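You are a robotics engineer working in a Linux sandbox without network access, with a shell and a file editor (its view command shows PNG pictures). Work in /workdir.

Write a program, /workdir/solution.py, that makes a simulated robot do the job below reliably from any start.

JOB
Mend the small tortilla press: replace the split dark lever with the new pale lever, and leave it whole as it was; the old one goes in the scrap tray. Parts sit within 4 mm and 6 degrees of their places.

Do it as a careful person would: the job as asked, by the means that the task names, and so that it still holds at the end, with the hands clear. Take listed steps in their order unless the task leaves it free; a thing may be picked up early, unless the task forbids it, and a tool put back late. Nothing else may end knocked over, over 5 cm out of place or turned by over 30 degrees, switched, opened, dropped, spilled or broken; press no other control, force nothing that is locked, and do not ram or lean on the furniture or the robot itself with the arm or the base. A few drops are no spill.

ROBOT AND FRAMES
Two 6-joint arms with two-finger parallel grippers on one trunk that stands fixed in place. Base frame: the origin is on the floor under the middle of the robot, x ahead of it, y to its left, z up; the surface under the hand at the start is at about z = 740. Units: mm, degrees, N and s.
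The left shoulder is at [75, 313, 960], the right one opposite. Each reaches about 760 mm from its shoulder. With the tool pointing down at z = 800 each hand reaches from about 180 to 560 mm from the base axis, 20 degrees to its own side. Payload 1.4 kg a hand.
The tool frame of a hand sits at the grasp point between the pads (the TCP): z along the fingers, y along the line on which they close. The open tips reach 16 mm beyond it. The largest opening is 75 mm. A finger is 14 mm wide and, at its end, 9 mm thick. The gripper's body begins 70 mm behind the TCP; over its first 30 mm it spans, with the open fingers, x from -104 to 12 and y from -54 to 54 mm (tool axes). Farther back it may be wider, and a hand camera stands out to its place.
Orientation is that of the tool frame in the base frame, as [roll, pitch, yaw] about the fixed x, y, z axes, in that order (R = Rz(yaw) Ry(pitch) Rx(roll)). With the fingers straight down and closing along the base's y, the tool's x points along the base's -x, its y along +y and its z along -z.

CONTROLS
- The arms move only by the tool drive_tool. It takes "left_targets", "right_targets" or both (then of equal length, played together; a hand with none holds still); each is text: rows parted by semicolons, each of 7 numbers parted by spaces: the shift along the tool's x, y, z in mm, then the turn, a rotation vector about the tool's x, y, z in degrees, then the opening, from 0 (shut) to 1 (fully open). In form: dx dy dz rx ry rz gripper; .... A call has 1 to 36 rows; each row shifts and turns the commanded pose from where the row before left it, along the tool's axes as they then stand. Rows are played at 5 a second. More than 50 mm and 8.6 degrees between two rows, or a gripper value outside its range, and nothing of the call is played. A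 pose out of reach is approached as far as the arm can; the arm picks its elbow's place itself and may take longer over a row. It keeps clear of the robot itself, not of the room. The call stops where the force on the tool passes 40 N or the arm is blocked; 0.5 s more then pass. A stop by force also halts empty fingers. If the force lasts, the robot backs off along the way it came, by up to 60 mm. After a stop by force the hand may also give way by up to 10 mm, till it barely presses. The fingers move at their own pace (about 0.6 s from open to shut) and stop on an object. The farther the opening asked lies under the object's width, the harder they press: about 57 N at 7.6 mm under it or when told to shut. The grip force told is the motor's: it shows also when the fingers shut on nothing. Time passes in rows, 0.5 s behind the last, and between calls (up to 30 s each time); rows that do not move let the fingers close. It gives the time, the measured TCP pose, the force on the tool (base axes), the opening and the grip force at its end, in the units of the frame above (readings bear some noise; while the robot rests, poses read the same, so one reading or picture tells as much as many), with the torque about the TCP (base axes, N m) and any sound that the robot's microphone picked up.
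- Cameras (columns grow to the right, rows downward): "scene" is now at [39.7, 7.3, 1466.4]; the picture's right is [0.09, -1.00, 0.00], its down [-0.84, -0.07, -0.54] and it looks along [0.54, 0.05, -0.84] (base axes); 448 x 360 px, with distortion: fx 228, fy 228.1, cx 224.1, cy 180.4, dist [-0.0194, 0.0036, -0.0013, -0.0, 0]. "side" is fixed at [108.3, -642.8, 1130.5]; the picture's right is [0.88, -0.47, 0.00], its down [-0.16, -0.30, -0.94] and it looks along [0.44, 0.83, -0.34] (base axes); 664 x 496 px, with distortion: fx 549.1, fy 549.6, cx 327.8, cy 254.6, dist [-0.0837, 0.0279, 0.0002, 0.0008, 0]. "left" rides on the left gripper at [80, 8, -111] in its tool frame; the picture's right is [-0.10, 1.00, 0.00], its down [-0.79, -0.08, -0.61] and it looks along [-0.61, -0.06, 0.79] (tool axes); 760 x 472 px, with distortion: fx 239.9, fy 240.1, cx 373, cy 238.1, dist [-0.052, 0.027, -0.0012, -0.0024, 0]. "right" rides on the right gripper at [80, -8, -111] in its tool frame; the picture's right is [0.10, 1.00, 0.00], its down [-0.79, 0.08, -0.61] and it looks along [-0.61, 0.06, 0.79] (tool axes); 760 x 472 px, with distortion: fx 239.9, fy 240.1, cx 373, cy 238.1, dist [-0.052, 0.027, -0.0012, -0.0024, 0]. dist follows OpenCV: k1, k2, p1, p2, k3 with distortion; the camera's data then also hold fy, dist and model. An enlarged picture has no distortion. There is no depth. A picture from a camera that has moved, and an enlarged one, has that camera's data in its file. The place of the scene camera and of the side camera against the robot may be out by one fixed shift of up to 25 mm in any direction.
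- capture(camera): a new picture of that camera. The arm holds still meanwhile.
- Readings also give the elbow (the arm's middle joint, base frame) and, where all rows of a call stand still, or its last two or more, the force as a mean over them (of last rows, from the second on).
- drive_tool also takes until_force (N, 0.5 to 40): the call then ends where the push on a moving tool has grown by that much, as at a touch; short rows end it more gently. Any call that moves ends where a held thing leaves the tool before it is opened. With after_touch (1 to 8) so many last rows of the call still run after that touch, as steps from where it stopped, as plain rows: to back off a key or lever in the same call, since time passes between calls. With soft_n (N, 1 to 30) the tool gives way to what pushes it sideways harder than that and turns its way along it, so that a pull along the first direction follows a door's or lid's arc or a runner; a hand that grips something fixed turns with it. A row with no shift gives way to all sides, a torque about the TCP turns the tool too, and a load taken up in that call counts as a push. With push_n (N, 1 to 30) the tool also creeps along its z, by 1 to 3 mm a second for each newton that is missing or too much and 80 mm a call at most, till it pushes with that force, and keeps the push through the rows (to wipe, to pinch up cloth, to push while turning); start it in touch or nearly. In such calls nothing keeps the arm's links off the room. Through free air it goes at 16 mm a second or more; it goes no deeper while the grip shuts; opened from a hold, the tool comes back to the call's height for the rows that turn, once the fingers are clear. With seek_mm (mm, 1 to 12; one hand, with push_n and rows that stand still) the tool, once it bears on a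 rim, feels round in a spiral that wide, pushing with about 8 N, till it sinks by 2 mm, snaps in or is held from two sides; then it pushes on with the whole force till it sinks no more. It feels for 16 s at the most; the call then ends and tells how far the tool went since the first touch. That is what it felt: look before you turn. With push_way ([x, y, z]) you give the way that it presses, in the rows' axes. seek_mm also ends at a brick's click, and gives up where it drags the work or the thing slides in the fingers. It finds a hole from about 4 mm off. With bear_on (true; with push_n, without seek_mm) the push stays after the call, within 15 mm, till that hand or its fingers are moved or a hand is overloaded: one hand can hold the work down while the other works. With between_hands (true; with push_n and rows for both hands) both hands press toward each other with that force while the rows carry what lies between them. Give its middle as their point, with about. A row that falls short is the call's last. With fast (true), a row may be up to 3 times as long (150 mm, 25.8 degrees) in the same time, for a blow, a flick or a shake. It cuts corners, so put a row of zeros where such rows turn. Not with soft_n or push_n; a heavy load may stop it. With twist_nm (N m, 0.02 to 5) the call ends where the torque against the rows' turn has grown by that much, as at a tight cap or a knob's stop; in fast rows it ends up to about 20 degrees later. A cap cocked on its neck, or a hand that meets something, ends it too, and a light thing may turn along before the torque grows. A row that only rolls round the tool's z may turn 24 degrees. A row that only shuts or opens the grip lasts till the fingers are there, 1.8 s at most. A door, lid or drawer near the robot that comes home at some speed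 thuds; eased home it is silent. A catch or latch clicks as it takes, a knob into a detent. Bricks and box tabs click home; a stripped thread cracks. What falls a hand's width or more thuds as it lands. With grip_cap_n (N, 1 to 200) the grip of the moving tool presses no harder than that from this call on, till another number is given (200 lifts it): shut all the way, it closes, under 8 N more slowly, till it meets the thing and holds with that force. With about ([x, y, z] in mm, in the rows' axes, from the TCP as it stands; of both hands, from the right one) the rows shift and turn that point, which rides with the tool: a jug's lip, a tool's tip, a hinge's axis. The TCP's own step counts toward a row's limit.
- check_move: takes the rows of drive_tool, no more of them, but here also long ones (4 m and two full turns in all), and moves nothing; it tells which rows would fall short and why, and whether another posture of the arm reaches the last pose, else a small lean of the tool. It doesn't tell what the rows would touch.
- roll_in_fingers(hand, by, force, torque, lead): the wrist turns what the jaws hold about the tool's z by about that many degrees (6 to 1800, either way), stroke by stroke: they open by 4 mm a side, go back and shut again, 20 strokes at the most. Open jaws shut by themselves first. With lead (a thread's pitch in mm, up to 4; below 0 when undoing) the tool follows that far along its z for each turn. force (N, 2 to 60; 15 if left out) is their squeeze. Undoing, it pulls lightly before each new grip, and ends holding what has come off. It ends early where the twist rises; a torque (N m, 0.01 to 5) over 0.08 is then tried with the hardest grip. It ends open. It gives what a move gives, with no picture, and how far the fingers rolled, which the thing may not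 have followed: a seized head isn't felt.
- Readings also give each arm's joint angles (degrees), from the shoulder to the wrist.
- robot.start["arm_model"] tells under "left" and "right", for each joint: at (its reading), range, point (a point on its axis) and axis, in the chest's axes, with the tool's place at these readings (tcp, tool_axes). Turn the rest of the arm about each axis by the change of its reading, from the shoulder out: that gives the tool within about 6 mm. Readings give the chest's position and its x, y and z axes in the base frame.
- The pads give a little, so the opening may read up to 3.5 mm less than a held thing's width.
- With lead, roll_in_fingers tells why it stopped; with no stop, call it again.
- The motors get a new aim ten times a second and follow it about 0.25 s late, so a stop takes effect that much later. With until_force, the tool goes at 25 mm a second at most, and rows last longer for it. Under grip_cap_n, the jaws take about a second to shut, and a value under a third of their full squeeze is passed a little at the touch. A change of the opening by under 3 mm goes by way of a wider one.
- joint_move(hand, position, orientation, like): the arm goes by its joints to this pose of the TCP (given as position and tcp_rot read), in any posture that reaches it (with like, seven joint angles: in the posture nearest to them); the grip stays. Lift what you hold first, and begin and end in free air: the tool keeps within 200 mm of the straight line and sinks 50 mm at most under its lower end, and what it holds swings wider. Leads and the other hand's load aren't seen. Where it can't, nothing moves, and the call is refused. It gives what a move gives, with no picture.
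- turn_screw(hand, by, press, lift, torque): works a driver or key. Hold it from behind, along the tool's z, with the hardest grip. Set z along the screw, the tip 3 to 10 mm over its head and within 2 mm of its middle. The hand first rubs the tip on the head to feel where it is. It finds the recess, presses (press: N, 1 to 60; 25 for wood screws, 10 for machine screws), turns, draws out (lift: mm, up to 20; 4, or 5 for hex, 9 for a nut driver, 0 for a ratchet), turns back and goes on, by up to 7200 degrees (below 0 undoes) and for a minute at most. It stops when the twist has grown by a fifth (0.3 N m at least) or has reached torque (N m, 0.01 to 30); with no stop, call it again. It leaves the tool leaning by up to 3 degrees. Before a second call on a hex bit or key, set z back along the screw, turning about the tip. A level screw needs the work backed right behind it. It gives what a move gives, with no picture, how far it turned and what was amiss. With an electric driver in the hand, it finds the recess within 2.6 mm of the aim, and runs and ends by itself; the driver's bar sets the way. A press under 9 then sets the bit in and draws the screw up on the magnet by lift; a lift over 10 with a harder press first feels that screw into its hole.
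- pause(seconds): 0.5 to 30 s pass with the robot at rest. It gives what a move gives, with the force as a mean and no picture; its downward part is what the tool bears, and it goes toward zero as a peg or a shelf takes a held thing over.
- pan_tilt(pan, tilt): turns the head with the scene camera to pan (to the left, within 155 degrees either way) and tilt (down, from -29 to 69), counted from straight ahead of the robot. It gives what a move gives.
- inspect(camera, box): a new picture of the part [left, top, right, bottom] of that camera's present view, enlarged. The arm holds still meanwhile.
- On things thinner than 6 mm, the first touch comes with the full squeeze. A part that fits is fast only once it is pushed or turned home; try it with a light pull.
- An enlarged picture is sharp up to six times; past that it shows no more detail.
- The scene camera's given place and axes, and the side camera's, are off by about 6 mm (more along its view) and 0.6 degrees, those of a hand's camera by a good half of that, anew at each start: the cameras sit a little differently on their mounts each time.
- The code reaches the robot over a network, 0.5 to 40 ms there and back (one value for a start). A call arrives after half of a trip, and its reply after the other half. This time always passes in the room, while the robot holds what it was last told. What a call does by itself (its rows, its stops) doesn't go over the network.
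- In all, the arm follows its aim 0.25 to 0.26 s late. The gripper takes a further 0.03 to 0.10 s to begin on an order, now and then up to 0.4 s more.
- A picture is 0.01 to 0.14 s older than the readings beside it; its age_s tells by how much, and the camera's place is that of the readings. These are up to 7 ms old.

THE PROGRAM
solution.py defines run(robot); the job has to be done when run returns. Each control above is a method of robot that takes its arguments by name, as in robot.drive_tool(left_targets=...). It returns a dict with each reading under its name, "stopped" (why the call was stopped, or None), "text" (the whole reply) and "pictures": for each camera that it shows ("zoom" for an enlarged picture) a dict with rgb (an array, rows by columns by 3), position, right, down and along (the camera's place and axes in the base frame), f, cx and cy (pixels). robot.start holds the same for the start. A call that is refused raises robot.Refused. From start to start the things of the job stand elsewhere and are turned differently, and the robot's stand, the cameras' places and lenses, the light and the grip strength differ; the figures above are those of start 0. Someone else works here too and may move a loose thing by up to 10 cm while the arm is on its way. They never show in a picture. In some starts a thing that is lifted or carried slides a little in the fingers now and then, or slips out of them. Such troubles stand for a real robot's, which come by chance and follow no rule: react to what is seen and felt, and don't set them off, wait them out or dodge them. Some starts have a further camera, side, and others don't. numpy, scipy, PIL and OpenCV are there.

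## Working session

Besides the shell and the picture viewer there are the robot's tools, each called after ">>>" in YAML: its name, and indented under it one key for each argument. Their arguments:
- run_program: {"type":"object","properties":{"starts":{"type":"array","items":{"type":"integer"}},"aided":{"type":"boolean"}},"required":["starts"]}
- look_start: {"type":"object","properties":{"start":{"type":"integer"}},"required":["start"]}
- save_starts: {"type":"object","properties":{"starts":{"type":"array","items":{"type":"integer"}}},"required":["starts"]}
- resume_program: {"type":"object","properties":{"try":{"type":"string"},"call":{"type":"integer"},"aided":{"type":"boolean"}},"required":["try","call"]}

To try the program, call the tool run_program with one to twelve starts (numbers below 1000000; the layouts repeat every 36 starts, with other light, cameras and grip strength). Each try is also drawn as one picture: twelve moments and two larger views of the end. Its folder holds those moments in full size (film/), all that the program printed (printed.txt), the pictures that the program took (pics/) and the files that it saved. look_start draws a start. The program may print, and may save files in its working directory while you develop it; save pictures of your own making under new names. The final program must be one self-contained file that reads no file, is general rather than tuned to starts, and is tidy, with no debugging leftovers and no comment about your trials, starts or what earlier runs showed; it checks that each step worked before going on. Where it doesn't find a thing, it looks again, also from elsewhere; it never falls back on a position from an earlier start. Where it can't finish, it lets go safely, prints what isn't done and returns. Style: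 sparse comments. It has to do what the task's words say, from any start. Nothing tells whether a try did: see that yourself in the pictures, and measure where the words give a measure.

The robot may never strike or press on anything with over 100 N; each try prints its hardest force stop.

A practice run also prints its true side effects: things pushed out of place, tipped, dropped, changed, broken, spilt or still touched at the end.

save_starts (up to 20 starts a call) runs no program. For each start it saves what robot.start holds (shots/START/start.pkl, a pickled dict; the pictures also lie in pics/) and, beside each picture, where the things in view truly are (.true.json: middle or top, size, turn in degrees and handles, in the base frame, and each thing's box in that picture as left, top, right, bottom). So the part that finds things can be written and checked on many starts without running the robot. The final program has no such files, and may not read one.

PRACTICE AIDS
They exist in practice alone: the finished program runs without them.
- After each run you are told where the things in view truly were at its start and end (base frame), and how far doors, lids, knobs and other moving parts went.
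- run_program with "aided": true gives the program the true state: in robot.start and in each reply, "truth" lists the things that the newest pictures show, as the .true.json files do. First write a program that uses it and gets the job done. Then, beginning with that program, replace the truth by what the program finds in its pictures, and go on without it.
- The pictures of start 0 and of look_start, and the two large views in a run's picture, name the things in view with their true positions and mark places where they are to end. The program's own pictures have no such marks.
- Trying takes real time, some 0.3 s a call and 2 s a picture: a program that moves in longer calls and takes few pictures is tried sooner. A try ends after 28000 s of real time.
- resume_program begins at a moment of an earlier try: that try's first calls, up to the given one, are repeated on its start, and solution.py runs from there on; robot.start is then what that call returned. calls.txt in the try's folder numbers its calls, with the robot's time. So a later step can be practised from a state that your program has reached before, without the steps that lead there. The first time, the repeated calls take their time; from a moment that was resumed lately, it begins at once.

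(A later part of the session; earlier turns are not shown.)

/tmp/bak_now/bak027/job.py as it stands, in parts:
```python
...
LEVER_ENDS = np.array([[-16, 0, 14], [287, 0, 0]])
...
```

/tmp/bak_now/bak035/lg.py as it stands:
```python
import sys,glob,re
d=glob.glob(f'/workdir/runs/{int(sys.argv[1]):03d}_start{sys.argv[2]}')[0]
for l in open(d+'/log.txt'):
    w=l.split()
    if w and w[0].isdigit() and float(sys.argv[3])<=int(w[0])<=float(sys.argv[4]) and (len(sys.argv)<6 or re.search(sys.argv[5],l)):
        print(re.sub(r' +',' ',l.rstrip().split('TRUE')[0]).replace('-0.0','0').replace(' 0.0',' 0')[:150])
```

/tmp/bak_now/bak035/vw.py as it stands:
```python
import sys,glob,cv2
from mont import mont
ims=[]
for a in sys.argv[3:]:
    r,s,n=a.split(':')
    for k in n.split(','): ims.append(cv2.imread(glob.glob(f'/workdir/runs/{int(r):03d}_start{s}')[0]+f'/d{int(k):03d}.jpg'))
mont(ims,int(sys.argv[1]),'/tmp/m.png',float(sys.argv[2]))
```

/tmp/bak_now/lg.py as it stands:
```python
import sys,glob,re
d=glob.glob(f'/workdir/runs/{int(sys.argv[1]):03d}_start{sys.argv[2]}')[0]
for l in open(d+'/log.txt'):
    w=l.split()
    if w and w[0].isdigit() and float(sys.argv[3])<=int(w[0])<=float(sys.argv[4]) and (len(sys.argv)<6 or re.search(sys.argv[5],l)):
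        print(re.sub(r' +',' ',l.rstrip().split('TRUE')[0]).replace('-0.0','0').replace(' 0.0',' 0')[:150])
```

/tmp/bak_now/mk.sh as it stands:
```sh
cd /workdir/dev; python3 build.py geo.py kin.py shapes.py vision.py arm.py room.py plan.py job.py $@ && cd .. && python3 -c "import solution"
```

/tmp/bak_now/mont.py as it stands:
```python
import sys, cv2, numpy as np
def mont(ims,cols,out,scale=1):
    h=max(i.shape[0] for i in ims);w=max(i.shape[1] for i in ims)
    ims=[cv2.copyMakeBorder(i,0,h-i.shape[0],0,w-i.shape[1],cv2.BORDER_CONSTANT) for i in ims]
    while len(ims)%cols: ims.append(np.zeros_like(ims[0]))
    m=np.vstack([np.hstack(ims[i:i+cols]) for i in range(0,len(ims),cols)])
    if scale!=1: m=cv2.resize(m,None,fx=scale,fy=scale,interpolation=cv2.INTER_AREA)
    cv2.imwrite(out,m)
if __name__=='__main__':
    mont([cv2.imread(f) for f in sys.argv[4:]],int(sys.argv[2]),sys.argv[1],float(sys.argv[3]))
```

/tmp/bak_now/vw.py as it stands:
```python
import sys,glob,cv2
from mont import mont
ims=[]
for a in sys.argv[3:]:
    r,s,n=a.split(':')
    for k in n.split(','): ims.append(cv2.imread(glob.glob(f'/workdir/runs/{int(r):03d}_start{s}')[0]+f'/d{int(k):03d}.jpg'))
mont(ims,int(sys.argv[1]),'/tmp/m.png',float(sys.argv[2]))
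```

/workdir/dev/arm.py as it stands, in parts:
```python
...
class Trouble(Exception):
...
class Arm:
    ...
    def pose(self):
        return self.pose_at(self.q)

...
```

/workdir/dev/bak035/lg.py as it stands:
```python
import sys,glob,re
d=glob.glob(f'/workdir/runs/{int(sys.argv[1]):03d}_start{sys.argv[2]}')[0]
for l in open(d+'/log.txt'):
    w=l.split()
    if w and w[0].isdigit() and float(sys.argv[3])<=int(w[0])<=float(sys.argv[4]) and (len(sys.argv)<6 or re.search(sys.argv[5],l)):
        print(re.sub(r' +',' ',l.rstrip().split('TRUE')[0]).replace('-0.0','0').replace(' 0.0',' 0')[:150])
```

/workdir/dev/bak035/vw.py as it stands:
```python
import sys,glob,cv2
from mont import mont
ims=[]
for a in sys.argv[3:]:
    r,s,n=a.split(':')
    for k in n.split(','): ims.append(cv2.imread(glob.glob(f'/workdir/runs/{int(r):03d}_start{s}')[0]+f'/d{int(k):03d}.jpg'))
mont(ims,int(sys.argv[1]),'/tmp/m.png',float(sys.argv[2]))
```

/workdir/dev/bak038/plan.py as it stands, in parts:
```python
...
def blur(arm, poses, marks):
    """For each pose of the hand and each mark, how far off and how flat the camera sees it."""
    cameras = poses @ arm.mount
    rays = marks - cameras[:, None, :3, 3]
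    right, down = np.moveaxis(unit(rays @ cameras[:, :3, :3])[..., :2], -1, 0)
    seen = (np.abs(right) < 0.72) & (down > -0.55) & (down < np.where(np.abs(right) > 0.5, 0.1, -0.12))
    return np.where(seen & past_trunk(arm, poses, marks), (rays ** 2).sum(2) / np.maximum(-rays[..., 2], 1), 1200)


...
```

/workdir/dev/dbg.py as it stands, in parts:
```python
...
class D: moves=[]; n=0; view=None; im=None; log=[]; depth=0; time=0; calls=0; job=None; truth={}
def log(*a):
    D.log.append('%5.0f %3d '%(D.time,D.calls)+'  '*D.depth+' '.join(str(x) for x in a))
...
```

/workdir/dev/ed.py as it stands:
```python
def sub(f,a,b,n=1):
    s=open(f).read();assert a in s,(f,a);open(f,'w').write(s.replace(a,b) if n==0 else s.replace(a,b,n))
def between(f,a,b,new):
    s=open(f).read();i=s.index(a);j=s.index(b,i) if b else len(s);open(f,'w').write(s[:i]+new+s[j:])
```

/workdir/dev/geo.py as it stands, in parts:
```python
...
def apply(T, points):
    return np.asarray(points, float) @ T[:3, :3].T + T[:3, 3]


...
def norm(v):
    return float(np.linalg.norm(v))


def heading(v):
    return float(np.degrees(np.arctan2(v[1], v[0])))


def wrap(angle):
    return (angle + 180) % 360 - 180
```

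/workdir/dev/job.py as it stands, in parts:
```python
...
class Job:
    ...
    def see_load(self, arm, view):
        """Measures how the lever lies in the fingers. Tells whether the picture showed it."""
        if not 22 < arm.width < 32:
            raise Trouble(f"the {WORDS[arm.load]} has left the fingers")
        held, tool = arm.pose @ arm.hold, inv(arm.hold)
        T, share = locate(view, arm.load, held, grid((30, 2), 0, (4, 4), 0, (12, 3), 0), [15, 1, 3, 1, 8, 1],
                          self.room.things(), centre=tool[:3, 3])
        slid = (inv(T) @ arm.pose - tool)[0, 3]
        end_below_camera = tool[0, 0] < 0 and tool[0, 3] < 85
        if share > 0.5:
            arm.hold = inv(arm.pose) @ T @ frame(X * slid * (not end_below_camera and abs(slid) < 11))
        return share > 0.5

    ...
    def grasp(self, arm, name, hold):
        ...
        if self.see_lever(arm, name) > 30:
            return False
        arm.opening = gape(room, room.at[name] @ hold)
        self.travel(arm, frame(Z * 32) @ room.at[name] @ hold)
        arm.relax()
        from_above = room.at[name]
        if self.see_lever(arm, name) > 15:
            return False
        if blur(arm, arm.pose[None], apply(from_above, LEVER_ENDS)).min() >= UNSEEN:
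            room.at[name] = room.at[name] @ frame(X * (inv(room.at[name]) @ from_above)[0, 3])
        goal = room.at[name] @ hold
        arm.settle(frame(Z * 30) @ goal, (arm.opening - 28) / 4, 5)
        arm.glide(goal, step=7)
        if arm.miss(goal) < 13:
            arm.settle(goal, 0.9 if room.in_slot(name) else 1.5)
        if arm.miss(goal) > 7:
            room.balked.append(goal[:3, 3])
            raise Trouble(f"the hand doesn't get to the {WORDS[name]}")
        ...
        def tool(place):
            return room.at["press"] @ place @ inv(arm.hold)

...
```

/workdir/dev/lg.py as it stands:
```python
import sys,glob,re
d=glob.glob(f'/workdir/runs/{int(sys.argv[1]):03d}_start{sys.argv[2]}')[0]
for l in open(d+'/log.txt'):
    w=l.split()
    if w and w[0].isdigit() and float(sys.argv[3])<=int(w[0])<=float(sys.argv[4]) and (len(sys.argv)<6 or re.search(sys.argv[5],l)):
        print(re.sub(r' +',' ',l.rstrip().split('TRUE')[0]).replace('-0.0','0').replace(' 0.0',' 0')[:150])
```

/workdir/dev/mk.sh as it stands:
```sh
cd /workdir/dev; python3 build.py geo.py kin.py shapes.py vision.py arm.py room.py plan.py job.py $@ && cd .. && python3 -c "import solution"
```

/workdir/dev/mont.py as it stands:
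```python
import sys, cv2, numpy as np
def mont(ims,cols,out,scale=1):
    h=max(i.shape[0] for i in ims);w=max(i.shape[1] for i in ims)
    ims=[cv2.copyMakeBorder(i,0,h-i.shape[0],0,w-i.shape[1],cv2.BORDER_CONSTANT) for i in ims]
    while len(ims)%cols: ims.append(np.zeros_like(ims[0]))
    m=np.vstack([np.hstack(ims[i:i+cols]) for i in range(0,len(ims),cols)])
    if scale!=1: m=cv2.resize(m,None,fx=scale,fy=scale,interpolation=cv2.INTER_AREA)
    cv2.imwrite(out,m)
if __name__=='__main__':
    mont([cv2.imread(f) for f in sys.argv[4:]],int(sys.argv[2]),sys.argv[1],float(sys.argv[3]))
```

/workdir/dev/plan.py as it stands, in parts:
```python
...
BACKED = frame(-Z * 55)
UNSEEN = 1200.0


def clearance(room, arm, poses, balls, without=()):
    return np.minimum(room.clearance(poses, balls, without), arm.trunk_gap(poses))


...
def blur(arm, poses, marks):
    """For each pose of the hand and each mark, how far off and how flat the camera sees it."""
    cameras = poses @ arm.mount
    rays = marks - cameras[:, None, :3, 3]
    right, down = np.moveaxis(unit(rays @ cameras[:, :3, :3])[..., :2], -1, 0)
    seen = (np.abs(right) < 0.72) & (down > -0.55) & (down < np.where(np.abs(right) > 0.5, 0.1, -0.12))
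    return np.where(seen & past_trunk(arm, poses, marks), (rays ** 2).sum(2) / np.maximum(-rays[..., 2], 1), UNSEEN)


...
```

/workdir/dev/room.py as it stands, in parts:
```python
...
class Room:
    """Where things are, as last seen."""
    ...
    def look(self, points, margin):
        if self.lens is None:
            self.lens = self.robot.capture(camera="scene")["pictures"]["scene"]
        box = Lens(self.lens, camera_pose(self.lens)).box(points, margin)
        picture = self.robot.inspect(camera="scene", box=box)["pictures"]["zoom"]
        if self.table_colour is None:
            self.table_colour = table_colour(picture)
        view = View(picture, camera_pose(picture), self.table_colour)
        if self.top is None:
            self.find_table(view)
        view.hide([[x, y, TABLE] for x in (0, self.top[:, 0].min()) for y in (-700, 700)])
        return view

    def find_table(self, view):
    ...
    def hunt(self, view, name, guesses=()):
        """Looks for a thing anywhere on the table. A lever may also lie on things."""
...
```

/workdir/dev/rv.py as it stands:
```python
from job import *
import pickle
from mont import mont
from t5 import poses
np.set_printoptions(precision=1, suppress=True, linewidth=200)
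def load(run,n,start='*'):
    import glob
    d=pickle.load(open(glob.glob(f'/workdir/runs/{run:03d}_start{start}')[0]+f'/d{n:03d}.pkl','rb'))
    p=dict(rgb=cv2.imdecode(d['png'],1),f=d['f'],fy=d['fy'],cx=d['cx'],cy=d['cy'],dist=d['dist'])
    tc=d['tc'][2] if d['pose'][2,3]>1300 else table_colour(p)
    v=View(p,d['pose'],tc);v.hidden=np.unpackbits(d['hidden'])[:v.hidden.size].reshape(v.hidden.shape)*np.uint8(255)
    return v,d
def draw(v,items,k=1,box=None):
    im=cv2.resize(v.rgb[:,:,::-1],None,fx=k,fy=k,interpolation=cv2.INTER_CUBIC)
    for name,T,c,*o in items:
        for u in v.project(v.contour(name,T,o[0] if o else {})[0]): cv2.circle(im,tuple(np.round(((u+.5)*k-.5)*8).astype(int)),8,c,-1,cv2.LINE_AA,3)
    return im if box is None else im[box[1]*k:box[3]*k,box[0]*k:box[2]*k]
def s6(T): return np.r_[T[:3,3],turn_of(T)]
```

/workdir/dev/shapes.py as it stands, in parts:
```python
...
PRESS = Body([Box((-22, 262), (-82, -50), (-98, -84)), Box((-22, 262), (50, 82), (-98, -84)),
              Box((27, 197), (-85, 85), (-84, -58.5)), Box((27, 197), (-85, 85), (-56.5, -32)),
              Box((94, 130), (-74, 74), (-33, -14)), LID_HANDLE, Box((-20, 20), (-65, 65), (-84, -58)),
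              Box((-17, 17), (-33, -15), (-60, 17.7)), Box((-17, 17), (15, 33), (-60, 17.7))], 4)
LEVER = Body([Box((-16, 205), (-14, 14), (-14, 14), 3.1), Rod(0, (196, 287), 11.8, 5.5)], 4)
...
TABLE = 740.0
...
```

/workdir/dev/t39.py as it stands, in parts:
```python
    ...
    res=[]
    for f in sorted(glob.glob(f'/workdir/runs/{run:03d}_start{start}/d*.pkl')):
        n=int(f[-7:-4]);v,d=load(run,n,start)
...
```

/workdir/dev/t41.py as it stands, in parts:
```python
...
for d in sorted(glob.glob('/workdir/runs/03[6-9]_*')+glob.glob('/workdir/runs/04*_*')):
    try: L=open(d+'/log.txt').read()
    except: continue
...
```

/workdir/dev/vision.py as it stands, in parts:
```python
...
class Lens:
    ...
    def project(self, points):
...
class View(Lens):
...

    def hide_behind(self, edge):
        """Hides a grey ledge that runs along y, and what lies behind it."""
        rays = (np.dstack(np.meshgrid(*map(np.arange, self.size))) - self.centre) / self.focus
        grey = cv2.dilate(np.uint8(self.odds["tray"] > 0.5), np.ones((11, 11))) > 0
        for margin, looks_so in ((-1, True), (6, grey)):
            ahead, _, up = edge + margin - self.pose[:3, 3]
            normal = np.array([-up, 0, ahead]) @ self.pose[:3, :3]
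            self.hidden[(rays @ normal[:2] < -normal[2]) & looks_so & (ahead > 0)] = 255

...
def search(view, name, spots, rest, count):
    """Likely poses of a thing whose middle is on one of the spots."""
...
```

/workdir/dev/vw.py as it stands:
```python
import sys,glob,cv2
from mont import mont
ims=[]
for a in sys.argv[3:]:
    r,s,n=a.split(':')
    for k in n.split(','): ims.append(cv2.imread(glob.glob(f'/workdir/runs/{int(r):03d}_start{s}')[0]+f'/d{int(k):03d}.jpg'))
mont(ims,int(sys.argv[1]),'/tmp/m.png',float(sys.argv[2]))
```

```bash
cd /workdir/dev; cat > /tmp/p.py <<'E'
from ed import *
sub('plan.py','-rays[..., 2], 1), UNSEEN)','-rays[..., 2], 1), 1200)')
sub('plan.py','UNSEEN = 1200.0\n','')
sub('job.py','''        if blur(arm, arm.pose[None], apply(from_above, LEVER_ENDS)).min() >= UNSEEN:
''','''        if not shows_end(hold):
''')
sub('job.py','''        end_below_camera = tool[0, 0] < 0 and tool[0, 3] < 85
''','')
sub('job.py','(not end_below_camera and abs(slid) < 11)','(not shows_end(tool) and abs(slid) < 11)')
sub('plan.py','''def clearance(room, arm''','''def shows_end(hold):
    """Whether this grip has the lever's end below the camera, so that a picture tells its place lengthwise."""
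    return hold[0, 0] < 0 and hold[0, 3] < 85


def clearance(room, arm''')
E
PYTHONPATH=. python3 /tmp/p.py; sh mk.sh dbg.py
```

```text
(no output)
```

>>> run_program:
  starts: [132,133,134,135,136,137,138,139,140,141,142,143]
  aided: true

```text
start 132: the program ran to its end; ended at 562 s after 308 calls; force stops 0; side effects: none; picture: runs/042_start132/film.png
truly, at the start (base frame, mm): small tortilla press middle [558.0, 182.0, 798.0], turned -101.0 degrees; new pale lever middle [506.0, -64.0, 754.0], turned 170.0 degrees; red-knobbed pivot pin middle [574.0, 301.0, 838.0], turned -101.0 degrees; split dark lever middle [555.0, 167.0, 838.0], turned -101.0 degrees; mend tray top [512.0, -200.0, 744.0], turned -90.0 degrees; small tortilla press lid middle [558.0, 190.0, 797.0], turned to -0.0 degrees (shut 0.0, open 105.0); scrap tray middle [512.0, -200.0, 757.0], turned -90.0 degrees
truly, at the end (base frame, mm): small tortilla press middle [534.0, 186.0, 798.0], turned -101.0 degrees; new pale lever middle [531.0, 171.0, 838.0], turned -102.0 degrees; red-knobbed pivot pin middle [549.0, 306.0, 838.0], turned -101.0 degrees; split dark lever middle [518.0, -199.0, 758.0], turned -180.0 degrees; mend tray top [512.0, -200.0, 744.0], turned -90.0 degrees
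truly, parts that move: small tortilla press lid turns from 0 (shut) to 105 (open) degrees: -0 at the start, -0 to 1 on the way, -0 at the end
t195 scrap Setback: the right arm fell short: stopped in row 13 (right hand): the held thing left the tool; the commanded pose is now the measured one.
t252 see_load Setback: the dark lever has left the fingers.
t367 lay Setback: the right arm fell short: stopped in row 8 (right hand): the held thing left the tool; the commanded pose is now the measured one.
Done: the pale lever is pinned in the press and the dark one lies in the scrap tray.

start 133: the program ran to its end; ended at 349 s after 201 calls; force stops 0; side effects: none; picture: runs/042_start133/film.png
truly, at the start (base frame, mm): small tortilla press middle [519.0, 202.0, 798.0], turned -60.0 degrees; new pale lever middle [469.0, -42.0, 754.0], turned -7.0 degrees; red-knobbed pivot pin middle [451.0, 301.0, 838.0], turned -60.0 degrees; split dark lever middle [527.0, 188.0, 838.0], turned -60.0 degrees; mend tray top [512.0, -150.0, 744.0], turned -90.0 degrees; scrap tray middle [512.0, -150.0, 757.0], turned -90.0 degrees; small tortilla press lid middle [513.0, 207.0, 797.0], turned to -0.0 degrees (shut 0.0, open 105.0)
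truly, at the end (base frame, mm): small tortilla press middle [519.0, 202.0, 798.0], turned -60.0 degrees; new pale lever middle [528.0, 188.0, 838.0], turned -60.0 degrees; red-knobbed pivot pin middle [452.0, 301.0, 838.0], turned -60.0 degrees; split dark lever middle [515.0, -155.0, 758.0], turned -178.0 degrees; mend tray top [512.0, -150.0, 744.0], turned -90.0 degrees; small tortilla press lid middle [513.0, 207.0, 797.0], turned to -0.0 degrees (shut 0.0, open 105.0)
truly, parts that move: small tortilla press lid turns from 0 (shut) to 105 (open) degrees: -0 at the start, -0 to -0 on the way, -0 at the end
Done: the pale lever is pinned in the press and the dark one lies in the scrap tray.

start 134: the program ran to its end; ended at 399 s after 229 calls; force stops 0; side effects: none; picture: runs/042_start134/film.png
truly, at the start (base frame, mm): small tortilla press middle [392.0, 112.0, 798.0], turned -138.0 degrees; new pale lever middle [399.0, -107.0, 754.0], turned -1.0 degrees; red-knobbed pivot pin middle [476.0, 199.0, 838.0], turned -138.0 degrees; split dark lever middle [381.0, 102.0, 838.0], turned -138.0 degrees; mend tray top [412.0, -200.0, 744.0], turned -90.0 degrees; small tortilla press lid middle [397.0, 119.0, 797.0], turned to -0.0 degrees (shut 0.0, open 105.0); scrap tray middle [412.0, -200.0, 757.0], turned -90.0 degrees; leaflet middle [737.0, 35.0, 873.0], turned -93.0 degrees
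truly, at the end (base frame, mm): small tortilla press middle [392.0, 112.0, 798.0], turned -138.0 degrees; new pale lever middle [381.0, 102.0, 838.0], turned -138.0 degrees; red-knobbed pivot pin middle [477.0, 198.0, 838.0], turned -138.0 degrees; split dark lever middle [412.0, -199.0, 758.0], turned -180.0 degrees; mend tray top [412.0, -199.0, 744.0], turned -90.0 degrees; scrap tray middle [412.0, -199.0, 757.0], turned -90.0 degrees; small tortilla press lid middle [397.0, 119.0, 797.0], turned to -0.0 degrees (shut 0.0, open 105.0)
truly, parts that move: small tortilla press lid turns from 0 (shut) to 105 (open) degrees: -0 at the start, -0 to -0 on the way, -0 at the end
Done: the pale lever is pinned in the press and the dark one lies in the scrap tray.

start 135: the program ran to its end; ended at 650 s after 339 calls; force stops 0; side effects: none; picture: runs/042_start135/film.png
truly, at the start (base frame, mm): small tortilla press middle [519.0, 181.0, 798.0], turned -83.0 degrees; new pale lever middle [434.0, -73.0, 754.0], turned -1.0 degrees; red-knobbed pivot pin middle [497.0, 299.0, 838.0], turned -83.0 degrees; split dark lever middle [521.0, 165.0, 838.0], turned -83.0 degrees; mend tray top [462.0, -200.0, 744.0], turned -90.0 degrees; small tortilla press lid middle [516.0, 189.0, 797.0], turned to -0.0 degrees (shut 0.0, open 105.0); scrap tray middle [462.0, -200.0, 757.0], turned -90.0 degrees
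truly, at the end (base frame, mm): small tortilla press middle [519.0, 181.0, 798.0], turned -83.0 degrees; new pale lever middle [521.0, 165.0, 838.0], turned -84.0 degrees; red-knobbed pivot pin middle [498.0, 299.0, 838.0], turned -84.0 degrees; split dark lever middle [461.0, -201.0, 758.0], turned 180.0 degrees; mend tray top [462.0, -200.0, 744.0], turned -90.0 degrees; scrap tray middle [462.0, -200.0, 757.0], turned -90.0 degrees; small tortilla press lid middle [516.0, 189.0, 797.0], turned to -0.0 degrees (shut 0.0, open 105.0)
truly, parts that move: small tortilla press lid turns from 0 (shut) to 105 (open) degrees: -0 at the start, -0 to -0 on the way, -0 at the end
t154 grasp Setback: the dark lever isn't where it was.
t197 grasp Setback: the dark lever isn't where it was.
t238 grasp Setback: the dark lever isn't where it was.
t275 grasp Setback: the dark lever isn't where it was.
t287 hunt Done: the pale lever is pinned in the press and the dark one lies in the scrap tray.

start 136: the program ran to its end; ended at 381 s after 219 calls; force stops 0; side effects: none; picture: runs/042_start136/film.png
truly, at the start (base frame, mm): small tortilla press middle [479.0, 64.0, 798.0], turned -73.0 degrees; new pale lever middle [546.0, -175.0, 754.0], turned -2.0 degrees; red-knobbed pivot pin middle [436.0, 176.0, 838.0], turned -73.0 degrees; split dark lever middle [483.0, 49.0, 838.0], turned -73.0 degrees; mend tray top [512.0, -300.0, 744.0], turned -90.0 degrees; scrap tray middle [512.0, -300.0, 757.0], turned -90.0 degrees; small tortilla press lid middle [475.0, 71.0, 797.0], turned to -0.0 degrees (shut 0.0, open 105.0)
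truly, at the end (base frame, mm): small tortilla press middle [479.0, 64.0, 798.0], turned -73.0 degrees; new pale lever middle [483.0, 49.0, 838.0], turned -73.0 degrees; red-knobbed pivot pin middle [436.0, 177.0, 838.0], turned -73.0 degrees; split dark lever middle [513.0, -303.0, 758.0], turned -180.0 degrees; mend tray top [512.0, -300.0, 744.0], turned -90.0 degrees; scrap tray middle [512.0, -300.0, 757.0], turned -90.0 degrees
truly, parts that move: small tortilla press lid turns from 0 (shut) to 105 (open) degrees: -0 at the start, -0 to -0 on the way, -0 at the end
Done: the pale lever is pinned in the press and the dark one lies in the scrap tray.

start 137: the program ran to its end; ended at 306 s after 180 calls; force stops 0; side effects: none; picture: runs/042_start137/film.png
truly, at the start (base frame, mm): small tortilla press middle [477.0, 212.0, 798.0], turned -57.0 degrees; new pale lever middle [435.0, -8.0, 754.0], turned 9.0 degrees; red-knobbed pivot pin middle [405.0, 308.0, 838.0], turned -57.0 degrees; split dark lever middle [486.0, 199.0, 838.0], turned -57.0 degrees; mend tray top [462.0, -150.0, 744.0], turned -90.0 degrees; small tortilla press lid middle [471.0, 217.0, 797.0], turned to -0.0 degrees (shut 0.0, open 105.0); scrap tray middle [462.0, -150.0, 757.0], turned -90.0 degrees
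truly, at the end (base frame, mm): small tortilla press middle [477.0, 212.0, 798.0], turned -57.0 degrees; new pale lever middle [486.0, 199.0, 838.0], turned -57.0 degrees; red-knobbed pivot pin middle [405.0, 308.0, 838.0], turned -56.0 degrees; split dark lever middle [477.0, -147.0, 758.0], turned 0.0 degrees; mend tray top [462.0, -150.0, 744.0], turned -90.0 degrees; small tortilla press lid middle [471.0, 217.0, 797.0], turned to -0.0 degrees (shut 0.0, open 105.0); scrap tray middle [462.0, -150.0, 757.0], turned -90.0 degrees
truly, parts that move: small tortilla press lid turns from 0 (shut) to 105 (open) degrees: -0 at the start, -0 to -0 on the way, -0 at the end
Done: the pale lever is pinned in the press and the dark one lies in the scrap tray.

start 138: the program ran to its end; ended at 295 s after 175 calls; force stops 0; side effects: none; picture: runs/042_start138/film.png
truly, at the start (base frame, mm): small tortilla press middle [495.0, 195.0, 798.0], turned -58.0 degrees; new pale lever middle [423.0, -37.0, 754.0], turned -8.0 degrees; red-knobbed pivot pin middle [424.0, 292.0, 838.0], turned -58.0 degrees; split dark lever middle [504.0, 182.0, 838.0], turned -58.0 degrees; mend tray top [462.0, -150.0, 744.0], turned -90.0 degrees; small tortilla press lid middle [489.0, 201.0, 797.0], turned to -0.0 degrees (shut 0.0, open 105.0); scrap tray middle [462.0, -150.0, 757.0], turned -90.0 degrees
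truly, at the end (base frame, mm): small tortilla press middle [495.0, 195.0, 798.0], turned -58.0 degrees; new pale lever middle [504.0, 182.0, 838.0], turned -58.0 degrees; red-knobbed pivot pin middle [424.0, 292.0, 838.0], turned -58.0 degrees; split dark lever middle [465.0, -148.0, 758.0], turned 0.0 degrees; mend tray top [462.0, -150.0, 744.0], turned -90.0 degrees; small tortilla press lid middle [489.0, 201.0, 797.0], turned to -0.0 degrees (shut 0.0, open 105.0)
truly, parts that move: small tortilla press lid turns from 0 (shut) to 105 (open) degrees: -0 at the start, -0 to -0 on the way, -0 at the end
Done: the pale lever is pinned in the press and the dark one lies in the scrap tray.

start 139: the program ran to its end; ended at 363 s after 209 calls; force stops 0; side effects: none; picture: runs/042_start139/film.png
truly, at the start (base frame, mm): small tortilla press middle [507.0, 127.0, 798.0], turned -74.0 degrees; new pale lever middle [440.0, -79.0, 754.0], turned 5.0 degrees; red-knobbed pivot pin middle [466.0, 240.0, 838.0], turned -74.0 degrees; split dark lever middle [512.0, 112.0, 838.0], turned -74.0 degrees; mend tray top [462.0, -250.0, 744.0], turned -90.0 degrees; scrap tray middle [462.0, -250.0, 757.0], turned -90.0 degrees; small tortilla press lid middle [503.0, 134.0, 797.0], turned to -0.0 degrees (shut 0.0, open 105.0)
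truly, at the end (base frame, mm): small tortilla press middle [507.0, 127.0, 798.0], turned -74.0 degrees; new pale lever middle [512.0, 112.0, 838.0], turned -74.0 degrees; red-knobbed pivot pin middle [466.0, 240.0, 838.0], turned -74.0 degrees; split dark lever middle [463.0, -251.0, 758.0], turned 180.0 degrees; mend tray top [462.0, -250.0, 744.0], turned -90.0 degrees; scrap tray middle [462.0, -250.0, 757.0], turned -90.0 degrees
truly, parts that move: small tortilla press lid turns from 0 (shut) to 105 (open) degrees: -0 at the start, -0 to -0 on the way, -0 at the end
Done: the pale lever is pinned in the press and the dark one lies in the scrap tray.

start 140: the program ran to its end; ended at 363 s after 205 calls; force stops 0; side effects: none; picture: runs/042_start140/film.png
truly, at the start (base frame, mm): small tortilla press middle [504.0, 104.0, 798.0], turned -97.0 degrees; new pale lever middle [440.0, -124.0, 754.0], turned 6.0 degrees; red-knobbed pivot pin middle [511.0, 224.0, 838.0], turned -97.0 degrees; split dark lever middle [502.0, 88.0, 838.0], turned -97.0 degrees; mend tray top [462.0, -250.0, 744.0], turned -90.0 degrees; small tortilla press lid middle [503.0, 112.0, 797.0], turned to -0.0 degrees (shut 0.0, open 105.0); scrap tray middle [462.0, -250.0, 757.0], turned -90.0 degrees
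truly, at the end (base frame, mm): small tortilla press middle [504.0, 104.0, 798.0], turned -97.0 degrees; new pale lever middle [502.0, 88.0, 838.0], turned -98.0 degrees; red-knobbed pivot pin middle [511.0, 224.0, 838.0], turned -98.0 degrees; split dark lever middle [469.0, -251.0, 758.0], turned -179.0 degrees; mend tray top [462.0, -250.0, 744.0], turned -90.0 degrees; scrap tray middle [462.0, -250.0, 757.0], turned -90.0 degrees
truly, parts that move: small tortilla press lid turns from 0 (shut) to 105 (open) degrees: -0 at the start, -0 to -0 on the way, -0 at the end
Done: the pale lever is pinned in the press and the dark one lies in the scrap tray.

start 141: the program ran to its end; ended at 353 s after 204 calls; force stops 0; side effects: none; picture: runs/042_start141/film.png
truly, at the start (base frame, mm): small tortilla press middle [405.0, 92.0, 798.0], turned -62.0 degrees; new pale lever middle [464.0, -123.0, 754.0], turned -2.0 degrees; red-knobbed pivot pin middle [341.0, 194.0, 838.0], turned -62.0 degrees; split dark lever middle [412.0, 78.0, 838.0], turned -62.0 degrees; mend tray top [412.0, -250.0, 744.0], turned -90.0 degrees; small tortilla press lid middle [399.0, 98.0, 797.0], turned to -0.0 degrees (shut 0.0, open 105.0); scrap tray middle [412.0, -250.0, 757.0], turned -90.0 degrees
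truly, at the end (base frame, mm): small tortilla press middle [405.0, 92.0, 798.0], turned -62.0 degrees; new pale lever middle [412.0, 78.0, 838.0], turned -63.0 degrees; red-knobbed pivot pin middle [342.0, 194.0, 838.0], turned -62.0 degrees; split dark lever middle [411.0, -250.0, 758.0], turned -180.0 degrees; mend tray top [412.0, -250.0, 744.0], turned -90.0 degrees; scrap tray middle [412.0, -250.0, 757.0], turned -90.0 degrees; small tortilla press lid middle [399.0, 98.0, 797.0], turned to -0.0 degrees (shut 0.0, open 105.0)
truly, parts that move: small tortilla press lid turns from 0 (shut) to 105 (open) degrees: -0 at the start, -0 to -0 on the way, -0 at the end
Done: the pale lever is pinned in the press and the dark one lies in the scrap tray.

start 142: the program ran to its end; ended at 421 s after 234 calls; force stops 0; side effects: none; picture: runs/042_start142/film.png
truly, at the start (base frame, mm): small tortilla press middle [430.0, 34.0, 798.0], turned -87.0 degrees; new pale lever middle [392.0, -198.0, 754.0], turned 0.0 degrees; red-knobbed pivot pin middle [415.0, 153.0, 838.0], turned -87.0 degrees; split dark lever middle [431.0, 19.0, 838.0], turned -87.0 degrees; mend tray top [412.0, -300.0, 744.0], turned -90.0 degrees; small tortilla press lid middle [428.0, 42.0, 797.0], turned to -0.0 degrees (shut 0.0, open 105.0); scrap tray middle [412.0, -300.0, 757.0], turned -90.0 degrees
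truly, at the end (base frame, mm): small tortilla press middle [430.0, 34.0, 798.0], turned -87.0 degrees; new pale lever middle [432.0, 18.0, 838.0], turned -87.0 degrees; red-knobbed pivot pin middle [416.0, 153.0, 838.0], turned -87.0 degrees; split dark lever middle [413.0, -302.0, 758.0], turned -180.0 degrees; mend tray top [412.0, -300.0, 744.0], turned -90.0 degrees; scrap tray middle [412.0, -300.0, 757.0], turned -90.0 degrees
truly, parts that move: small tortilla press lid turns from 0 (shut) to 105 (open) degrees: -0 at the start, -0 to -0 on the way, -0 at the end
Done: the pale lever is pinned in the press and the dark one lies in the scrap tray.

start 143: the program ran to its end; ended at 418 s after 251 calls; force stops 0; side effects: none; picture: runs/042_start143/film.png
truly, at the start (base frame, mm): small tortilla press middle [357.0, 62.0, 798.0], turned -83.0 degrees; new pale lever middle [351.0, -132.0, 754.0], turned -5.0 degrees; red-knobbed pivot pin middle [334.0, 180.0, 838.0], turned -83.0 degrees; split dark lever middle [359.0, 47.0, 838.0], turned -83.0 degrees; mend tray top [362.0, -250.0, 744.0], turned -90.0 degrees; small tortilla press lid middle [354.0, 70.0, 797.0], turned to -0.0 degrees (shut 0.0, open 105.0); scrap tray middle [362.0, -250.0, 757.0], turned -90.0 degrees; leaflet middle [694.0, 48.0, 873.0], turned -85.0 degrees
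truly, at the end (base frame, mm): small tortilla press middle [357.0, 62.0, 798.0], turned -83.0 degrees; new pale lever middle [359.0, 46.0, 838.0], turned -83.0 degrees; red-knobbed pivot pin middle [334.0, 180.0, 838.0], turned -83.0 degrees; split dark lever middle [363.0, -251.0, 758.0], turned -180.0 degrees; mend tray top [362.0, -250.0, 744.0], turned -90.0 degrees; scrap tray middle [362.0, -250.0, 757.0], turned -90.0 degrees
truly, parts that move: small tortilla press lid turns from 0 (shut) to 105 (open) degrees: -0 at the start, -0 to -0 on the way, -0 at the end
Done: the pale lever is pinned in the press and the dark one lies in the scrap tray.
```

```bash
cd /workdir/dev; python3 lg.py 42 135 135 345 'plan|!!|hunt old|old q|glance|fingers 0' | cut -c1-130;  python3 lg.py 42 132 150 380 'plan|!!|hunt old|hunt new|settle|fingers 0|hold' | cut -c1-120 | sed -n 1,22p
```

```text
 139 76 plan right x 120.0 tw 180 p 24 from [303.6 273.7 754. ] -70 to [ 604.3 -203.9 758. ] 180 scrap
 154 80 #17 old q0.23 c0.29 d -52.5 16.4 8.6 0 0 -1.0
 154 80 !! grasp Trouble("the dark lever isn't where it was")
 167 87 hunt old [314.3 303.9 754. ] -61.7 [([339.0, 231.0, 754.0], -65.0)]
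 167 88 hunt old [317.7 304.4 754. ] -60.0 [([339.0, 231.0, 754.0], -65.0)]
 186 92 plan left x 120.0 tw 0 p 17 from [250.5 420.7 754. ] -60 to [336. 319.2 754. ] -100 relay
 198 95 #23 old q0.31 c0.54 d 54.7 3.3 7.0 0 0 -3.6
 198 95 !! grasp Trouble("the dark lever isn't where it was")
 209 103 hunt old [314.2 304.1 754. ] -61.7 [([339.0, 231.0, 754.0], -65.0)]
 209 104 hunt old [309.8 300.1 754. ] -59.0 [([339.0, 231.0, 754.0], -65.0)]
 228 108 plan left x 120.0 tw 0 p 17 from [240.7 415.2 754. ] -59 to [336. 319.2 754. ] -100 relay
 238 111 #29 old q0.35 c0.69 d 71.0 11.5 0.2 0 0 -4.8
 238 111 !! grasp Trouble("the dark lever isn't where it was")
 250 119 hunt old [314. 303.9 754. ] -61.3 [([339.0, 231.0, 754.0], -65.0)]
 250 120 hunt old [317.1 300.9 754. ] 114.4 [([339.0, 231.0, 754.0], -65.0)]
 264 124 plan left x 120.0 tw 180 p 24 from [372.6 178.6 754. ] 114 to [300. 79. 754.] 90 relay
 276 127 #35 old q0.49 c0.82 d -73.5 8.2 -8.1 0 -0.2 -1.6
 276 127 !! grasp Trouble("the dark lever isn't where it was")
 288 135 hunt old [314.2 303.7 754. ] -61.6 [([339.0, 231.0, 754.0], -65.0)]
 288 136 !! hunt Trouble("the dark lever isn't to be seen")
 288 136 glance
 312 139 #40 old q0.92 c0.90 d -16.8 -28.2 -0.6 0 0 6.7
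 312 139 hunt old [352.5 222.7 754. ] -65.3 [([339.0, 231.0, 754.0], -65.0)]
 320 143 plan left x 120.0 tw 0 p 30 from [296.3 344.7 754. ] -65 to [315. 281. 754.] -90 relay
 331 146 #42 old q0.93 c0.75 d -9.6 -0.2 -1.2 0 0.4 -0.7
 337 149 #43 old q0.97 c0.77 d 8.4 0.3 0.9 0 0.1 -0.2
 152 84 settle 0.6 [-0.1 -0.2 -0.6] F [0.3, 0.9, -0.8]
 157 87 plan right x 120.0 tw 180 p 24 from [381. 299.2 754. ] -100 to [ 667.6 -195.9 758. ] -180 scrap
 180 95 settle 3.9 [-1.4 -3.2 -1.7] F [-5.4, -7.6, -1.0]
 186 100 settle 1.3 [0.8 0. 0.7] F [0.8, 0.3, -0.2]
 188 101 fingers 0 27.4 51.0
 190 103 hold [120.2 0. 7.4] pitch 22.9 w 27.4 on press 50.4 -202.2 -46.4 -0.8 0.3 3.1
 196 106 !! scrap Trouble('the right arm fell short: stopped in row 13 (right hand): the held thing left the tool; the c
 208 112 hunt new [530.9 -61.5 754. ] 170.3 [([507.0, -64.0, 754.0], 170.0)]
 208 113 hunt new [529.3 -61.9 754. ] 170.3 [([507.0, -64.0, 754.0], 170.0)]
 208 113 hunt old [365.4 105.4 754. ] -101.5 [([343.0, 101.0, 754.0], -101.0)]
 208 114 hunt old [364.7 105.1 754. ] -101.6 [([343.0, 101.0, 754.0], -101.0)]
 222 118 plan right x 120.0 tw 180 p 24 from [391.7 236.7 754. ] -102 to [ 667.4 -196. 758. ] -180 scrap
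 246 126 settle 3.5 [-1.4 -1.3 -2.9] F [0.6, -0.2, -0.3]
 248 128 settle 1.3 [ 0.5 -0.5 -1. ] F [-0.6, 0.2, 0.1]
 250 129 fingers 0 27.4 50.4
 252 131 !! see_load Trouble('the dark lever has left the fingers')
 268 140 hunt new [532.7 -61.8 754. ] 170.3 [([507.0, -64.0, 754.0], 170.0)]
 268 141 hunt new [529.7 -62. 754. ] 170.3 [([507.0, -64.0, 754.0], 170.0)]
 268 141 hunt old [377.3 100.7 754. ] -97.8 [([355.0, 96.0, 754.0], -98.0)]
 268 142 hunt old [376.6 100.3 754. ] -97.9 [([355.0, 96.0, 754.0], -98.0)]
 281 146 plan right x 120.0 tw 180 p 24 from [395.1 233.3 754. ] -98 to [ 667.5 -195.9 758. ] -180 scrap
 302 154 settle 1.2 [ 0.4 -0.1 0.7] F [0.2, 0, -0.4]
```

```bash
cd /workdir/dev; python3 vw.py 3 0.8 42:135:17,18,19,23,29,40
```

```text
(no output)
```

View /tmp/m.png

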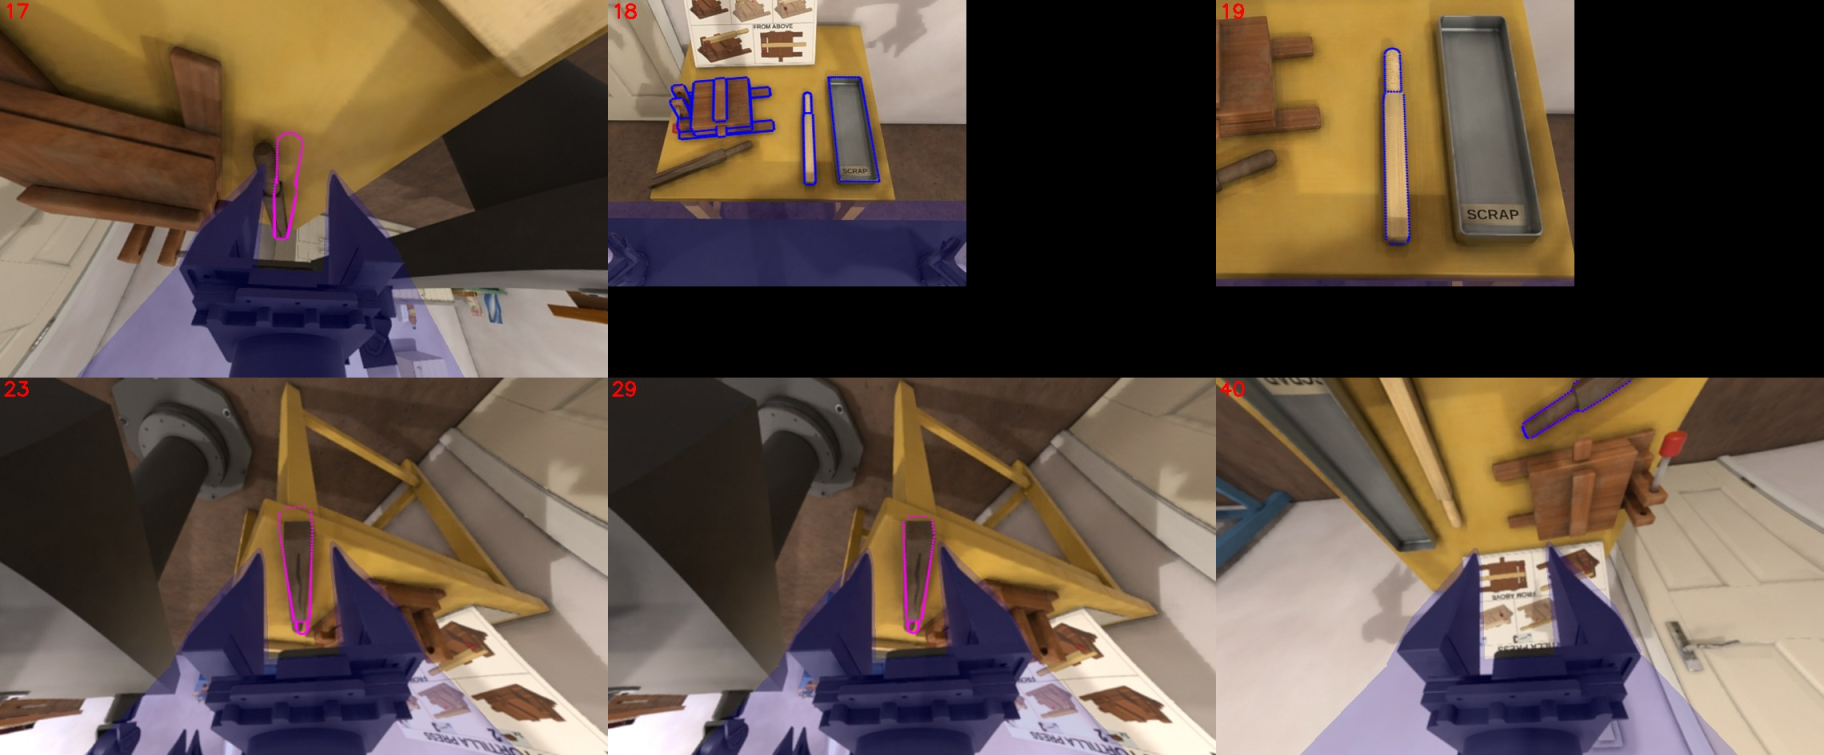

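```bash
cd /workdir/dev; cat > /tmp/p.py <<'E'
from ed import *
sub('vision.py','''    def hide_behind(self, edge):''','''    def confine(self, name, points):
        """Discounts a colour outside the points' hull."""
        corners = cv2.convexHull(self.project(points).astype(np.int32))
        self.odds[name] *= cv2.fillConvexPoly(np.full_like(self.odds[name], 0.2), corners, 1)

    def hide_behind(self, edge):''')
sub('room.py','''for y in (-700, 700)])
''','''for y in (-700, 700)])
        view.confine("old", np.insert(self.top, 2, TABLE, 1))  # the floor is as dark as that lever
''')
E
PYTHONPATH=. python3 /tmp/p.py
cat > t43.py <<'E'
from rv import *
import glob,sys,re
from multiprocessing import Pool
def one(a):
    run,start=a;out=[];room=Room.__new__(Room);room.refuted=[];room.top=None;seen=[]
    for f in sorted(glob.glob(f'/workdir/runs/{run:03d}_start{start}/d*.pkl')):
        d=pickle.load(open(f,'rb'))
        if d['pose'][2,3]<1300 or d['name']!='press': continue
        v,d=load(run,int(f[-7:-4]),start)
        if room.top is None: room.at={};room.find_table(v)
        t=d['truth'].get('split dark lever')
        if not t or t['centre'][2]>830 or 'tray' not in d['at'] or any(norm(np.subtract(t['centre'],c))<8 for c in seen): continue
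        seen.append(t['centre']);off=apply(d['at']['press'],PRESS.middle)-d['truth']['small tortilla press']['centre'];e=[]
        for k in (0,1):
            room.at=dict(d['at'])
            if k: v.confine('old',np.insert(room.top,2,TABLE,1))
            try: T=room.hunt(v,'old');e.append((round(norm((apply(T,LEVER.middle)-off-t['centre'])[:2])),round(abs(wrap(heading(T[:,0])-t['yaw'])))))
            except Trouble: e.append((999,0))
        out.append((run,start,f[-7:-4],t['centre'],*e))
    return out
jobs=[(int(d[14:17]),int(d[23:])) for d in sorted(glob.glob('/workdir/runs/03[78]_*')+glob.glob('/workdir/runs/04[0-2]_*')) if re.search("dark lever|'drop'|held thing",open(d+'/log.txt').read())]
R=sum(Pool(2).map(one,jobs),[]);print(len(R))
for r in R:
    if max(r[-1][0],r[-2][0])>15 or max(r[-1][1],r[-2][1])>8: print(*r)
E
time OMP_NUM_THREADS=1 python3 t43.py
```

```text
multiprocessing.pool.RemoteTraceback: 
"""
Traceback (most recent call last):
  File "/workdir/dev/t43.py", line 17, in one
    try: T=room.hunt(v,'old');e.append((round(norm((apply(T,LEVER.middle)-off-t['centre'])[:2])),round(abs(wrap(heading(T[:,0])-t['yaw'])))))
           ~~~~~~~~~^^^^^^^^^
  File "/workdir/dev/room.py", line 141, in hunt
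    guesses += list(search(view, name, spots + Z * up, self.rest, 6))
                    ~~~~~~^^^^^^^^^^^^^^^^^^^^^^^^^^^^^^^^^^^^^^^^^^
  File "/workdir/dev/vision.py", line 259, in search
    parts = [rest(name, part) for part in np.array_split(poses, 10)]
             ~~~~^^^^^^^^^^^^
  File "/workdir/dev/room.py", line 101, in rest
    on_pale = name == "old" and self.at["new"][2, 3] < HEIGHT["new"] + 5
                                ~~~~~~~^^^^^^^
KeyError: 'new'
"""

The above exception was the direct cause of the following exception:

Traceback (most recent call last):
  File "/workdir/dev/t43.py", line 22, in <module>
    R=sum(Pool(2).map(one,jobs),[]);print(len(R))
          ~~~~~~~~~~~^^^^^^^^^^
KeyError: 'new'

real	0m53.742s
user	1m15.846s
sys	0m5.194s
```

```bash
cd /workdir/dev; sed -i "s/or 'tray' not in d\['at'\]/or 'new' not in d['at']/" t43.py; time OMP_NUM_THREADS=1 python3 t43.py 2>&1 | tail -20
```

```text
37 91 014 [332.0, -20.0, 754.0] (16, 1) (16, 1)
37 92 020 [363.0, -200.0, 758.0] (23, 1) (23, 1)
37 94 019 [513.0, -251.0, 758.0] (16, 0) (16, 0)
38 100 055 [511.0, -299.0, 758.0] (17, 0) (17, 0)
38 101 016 [520.0, 40.0, 794.0] (17, 7) (20, 179)
38 103 016 [352.0, 150.0, 754.0] (17, 0) (17, 0)
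38 103 026 [319.0, 139.0, 754.0] (18, 1) (18, 1)
38 103 057 [460.0, -253.0, 758.0] (24, 0) (24, 0)
38 104 079 [459.0, -246.0, 758.0] (19, 1) (19, 1)
38 85 063 [515.0, -299.0, 758.0] (19, 0) (19, 0)
38 90 019 [295.0, 191.0, 754.0] (20, 179) (20, 179)
38 90 029 [328.0, 151.0, 754.0] (21, 179) (21, 179)
38 91 015 [551.0, -70.0, 754.0] (17, 1) (17, 1)
38 91 060 [357.0, -299.0, 758.0] (20, 1) (20, 1)
38 98 055 [411.0, -200.0, 758.0] (24, 0) (24, 0)
38 99 050 [461.0, -199.0, 758.0] (16, 0) (16, 0)
41 126 019 [327.0, 208.0, 754.0] (16, 180) (15, 1)
42 132 028 [355.0, 96.0, 754.0] (16, 0) (16, 0)
42 135 018 [339.0, 231.0, 754.0] (82, 3) (18, 1)
42 135 076 [461.0, -201.0, 758.0] (17, 1) (17, 1)
real	1m40.277s
user	2m28.662s
sys	0m3.322s
```

View /workdir/runs/042_start132/film.png

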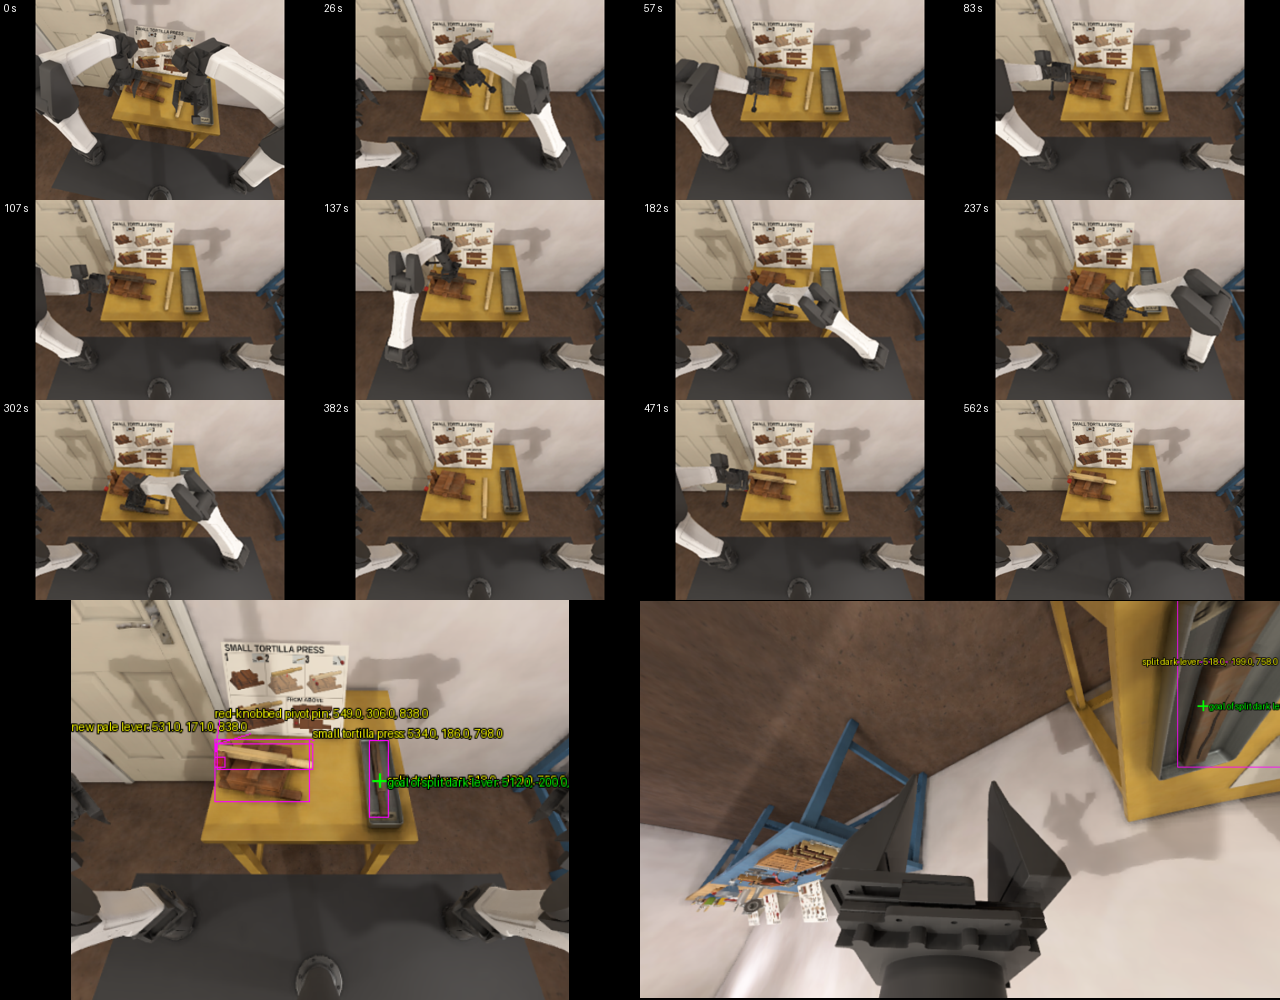

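```bash
cd /workdir/dev; cat e11.py; cat > e14.py <<'E'
from dbg import *
# forced: the pale lever is first rolled onto its side, then the job goes on from a new survey
_ml=Job.move_lever
def _m(self,name):
    if name=='new' and not D.__dict__.get('rolled'):
        self.room.on_side=True
        try: _ml(self,name)
        finally:
            if not self.room.on_side: D.rolled=1
        if D.__dict__.get('rolled'): print('ROLLED t%d'%D.time);raise Trouble('rolled')
    else: _ml(self,name)
Job.move_lever=_m
E
sh mk.sh dbg.py e14.py
```

```text
from dbg import *
def _work(self):
    room=self.room
    self.survey()
    for k in range(ROUNDS):
        was=room.on_side;room.on_side=True
        for n in range(3):
            self.rolled=False
            try: self.move_lever('new')
            except Trouble as e: print(e);self.recover();self.survey();room.on_side=True
            if self.rolled: break
        print('side',was,'->',room.on_side if self.rolled else '?',end='; ')
ROUNDS=1
_t=Job.hand_over
def _tip(self,arm,*a):
    D.snap=arm
    try: _t(self,arm,*a)
    finally: D.snap=None
    self.rolled=True;self.survey()
Job.hand_over=_tip
D.snap=None;D.k=0
def _snap(a,r,*x):
    if D.snap is not None and a.pose[2,3]>860:
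        D.k+=1;p=a.robot.inspect(camera='scene',box=[124,140,324,300])['pictures']['zoom'];cv2.imwrite('s%02d.jpg'%D.k,p['rgb'][:,:,::-1])
        log('snap',D.k,a.pose[:3,3],D.reply[a.hand+'_ft_force'],a.width,D.truth['new pale lever']['centre'])
traced(Arm,'fingers',_snap)
Job.work=_work
```

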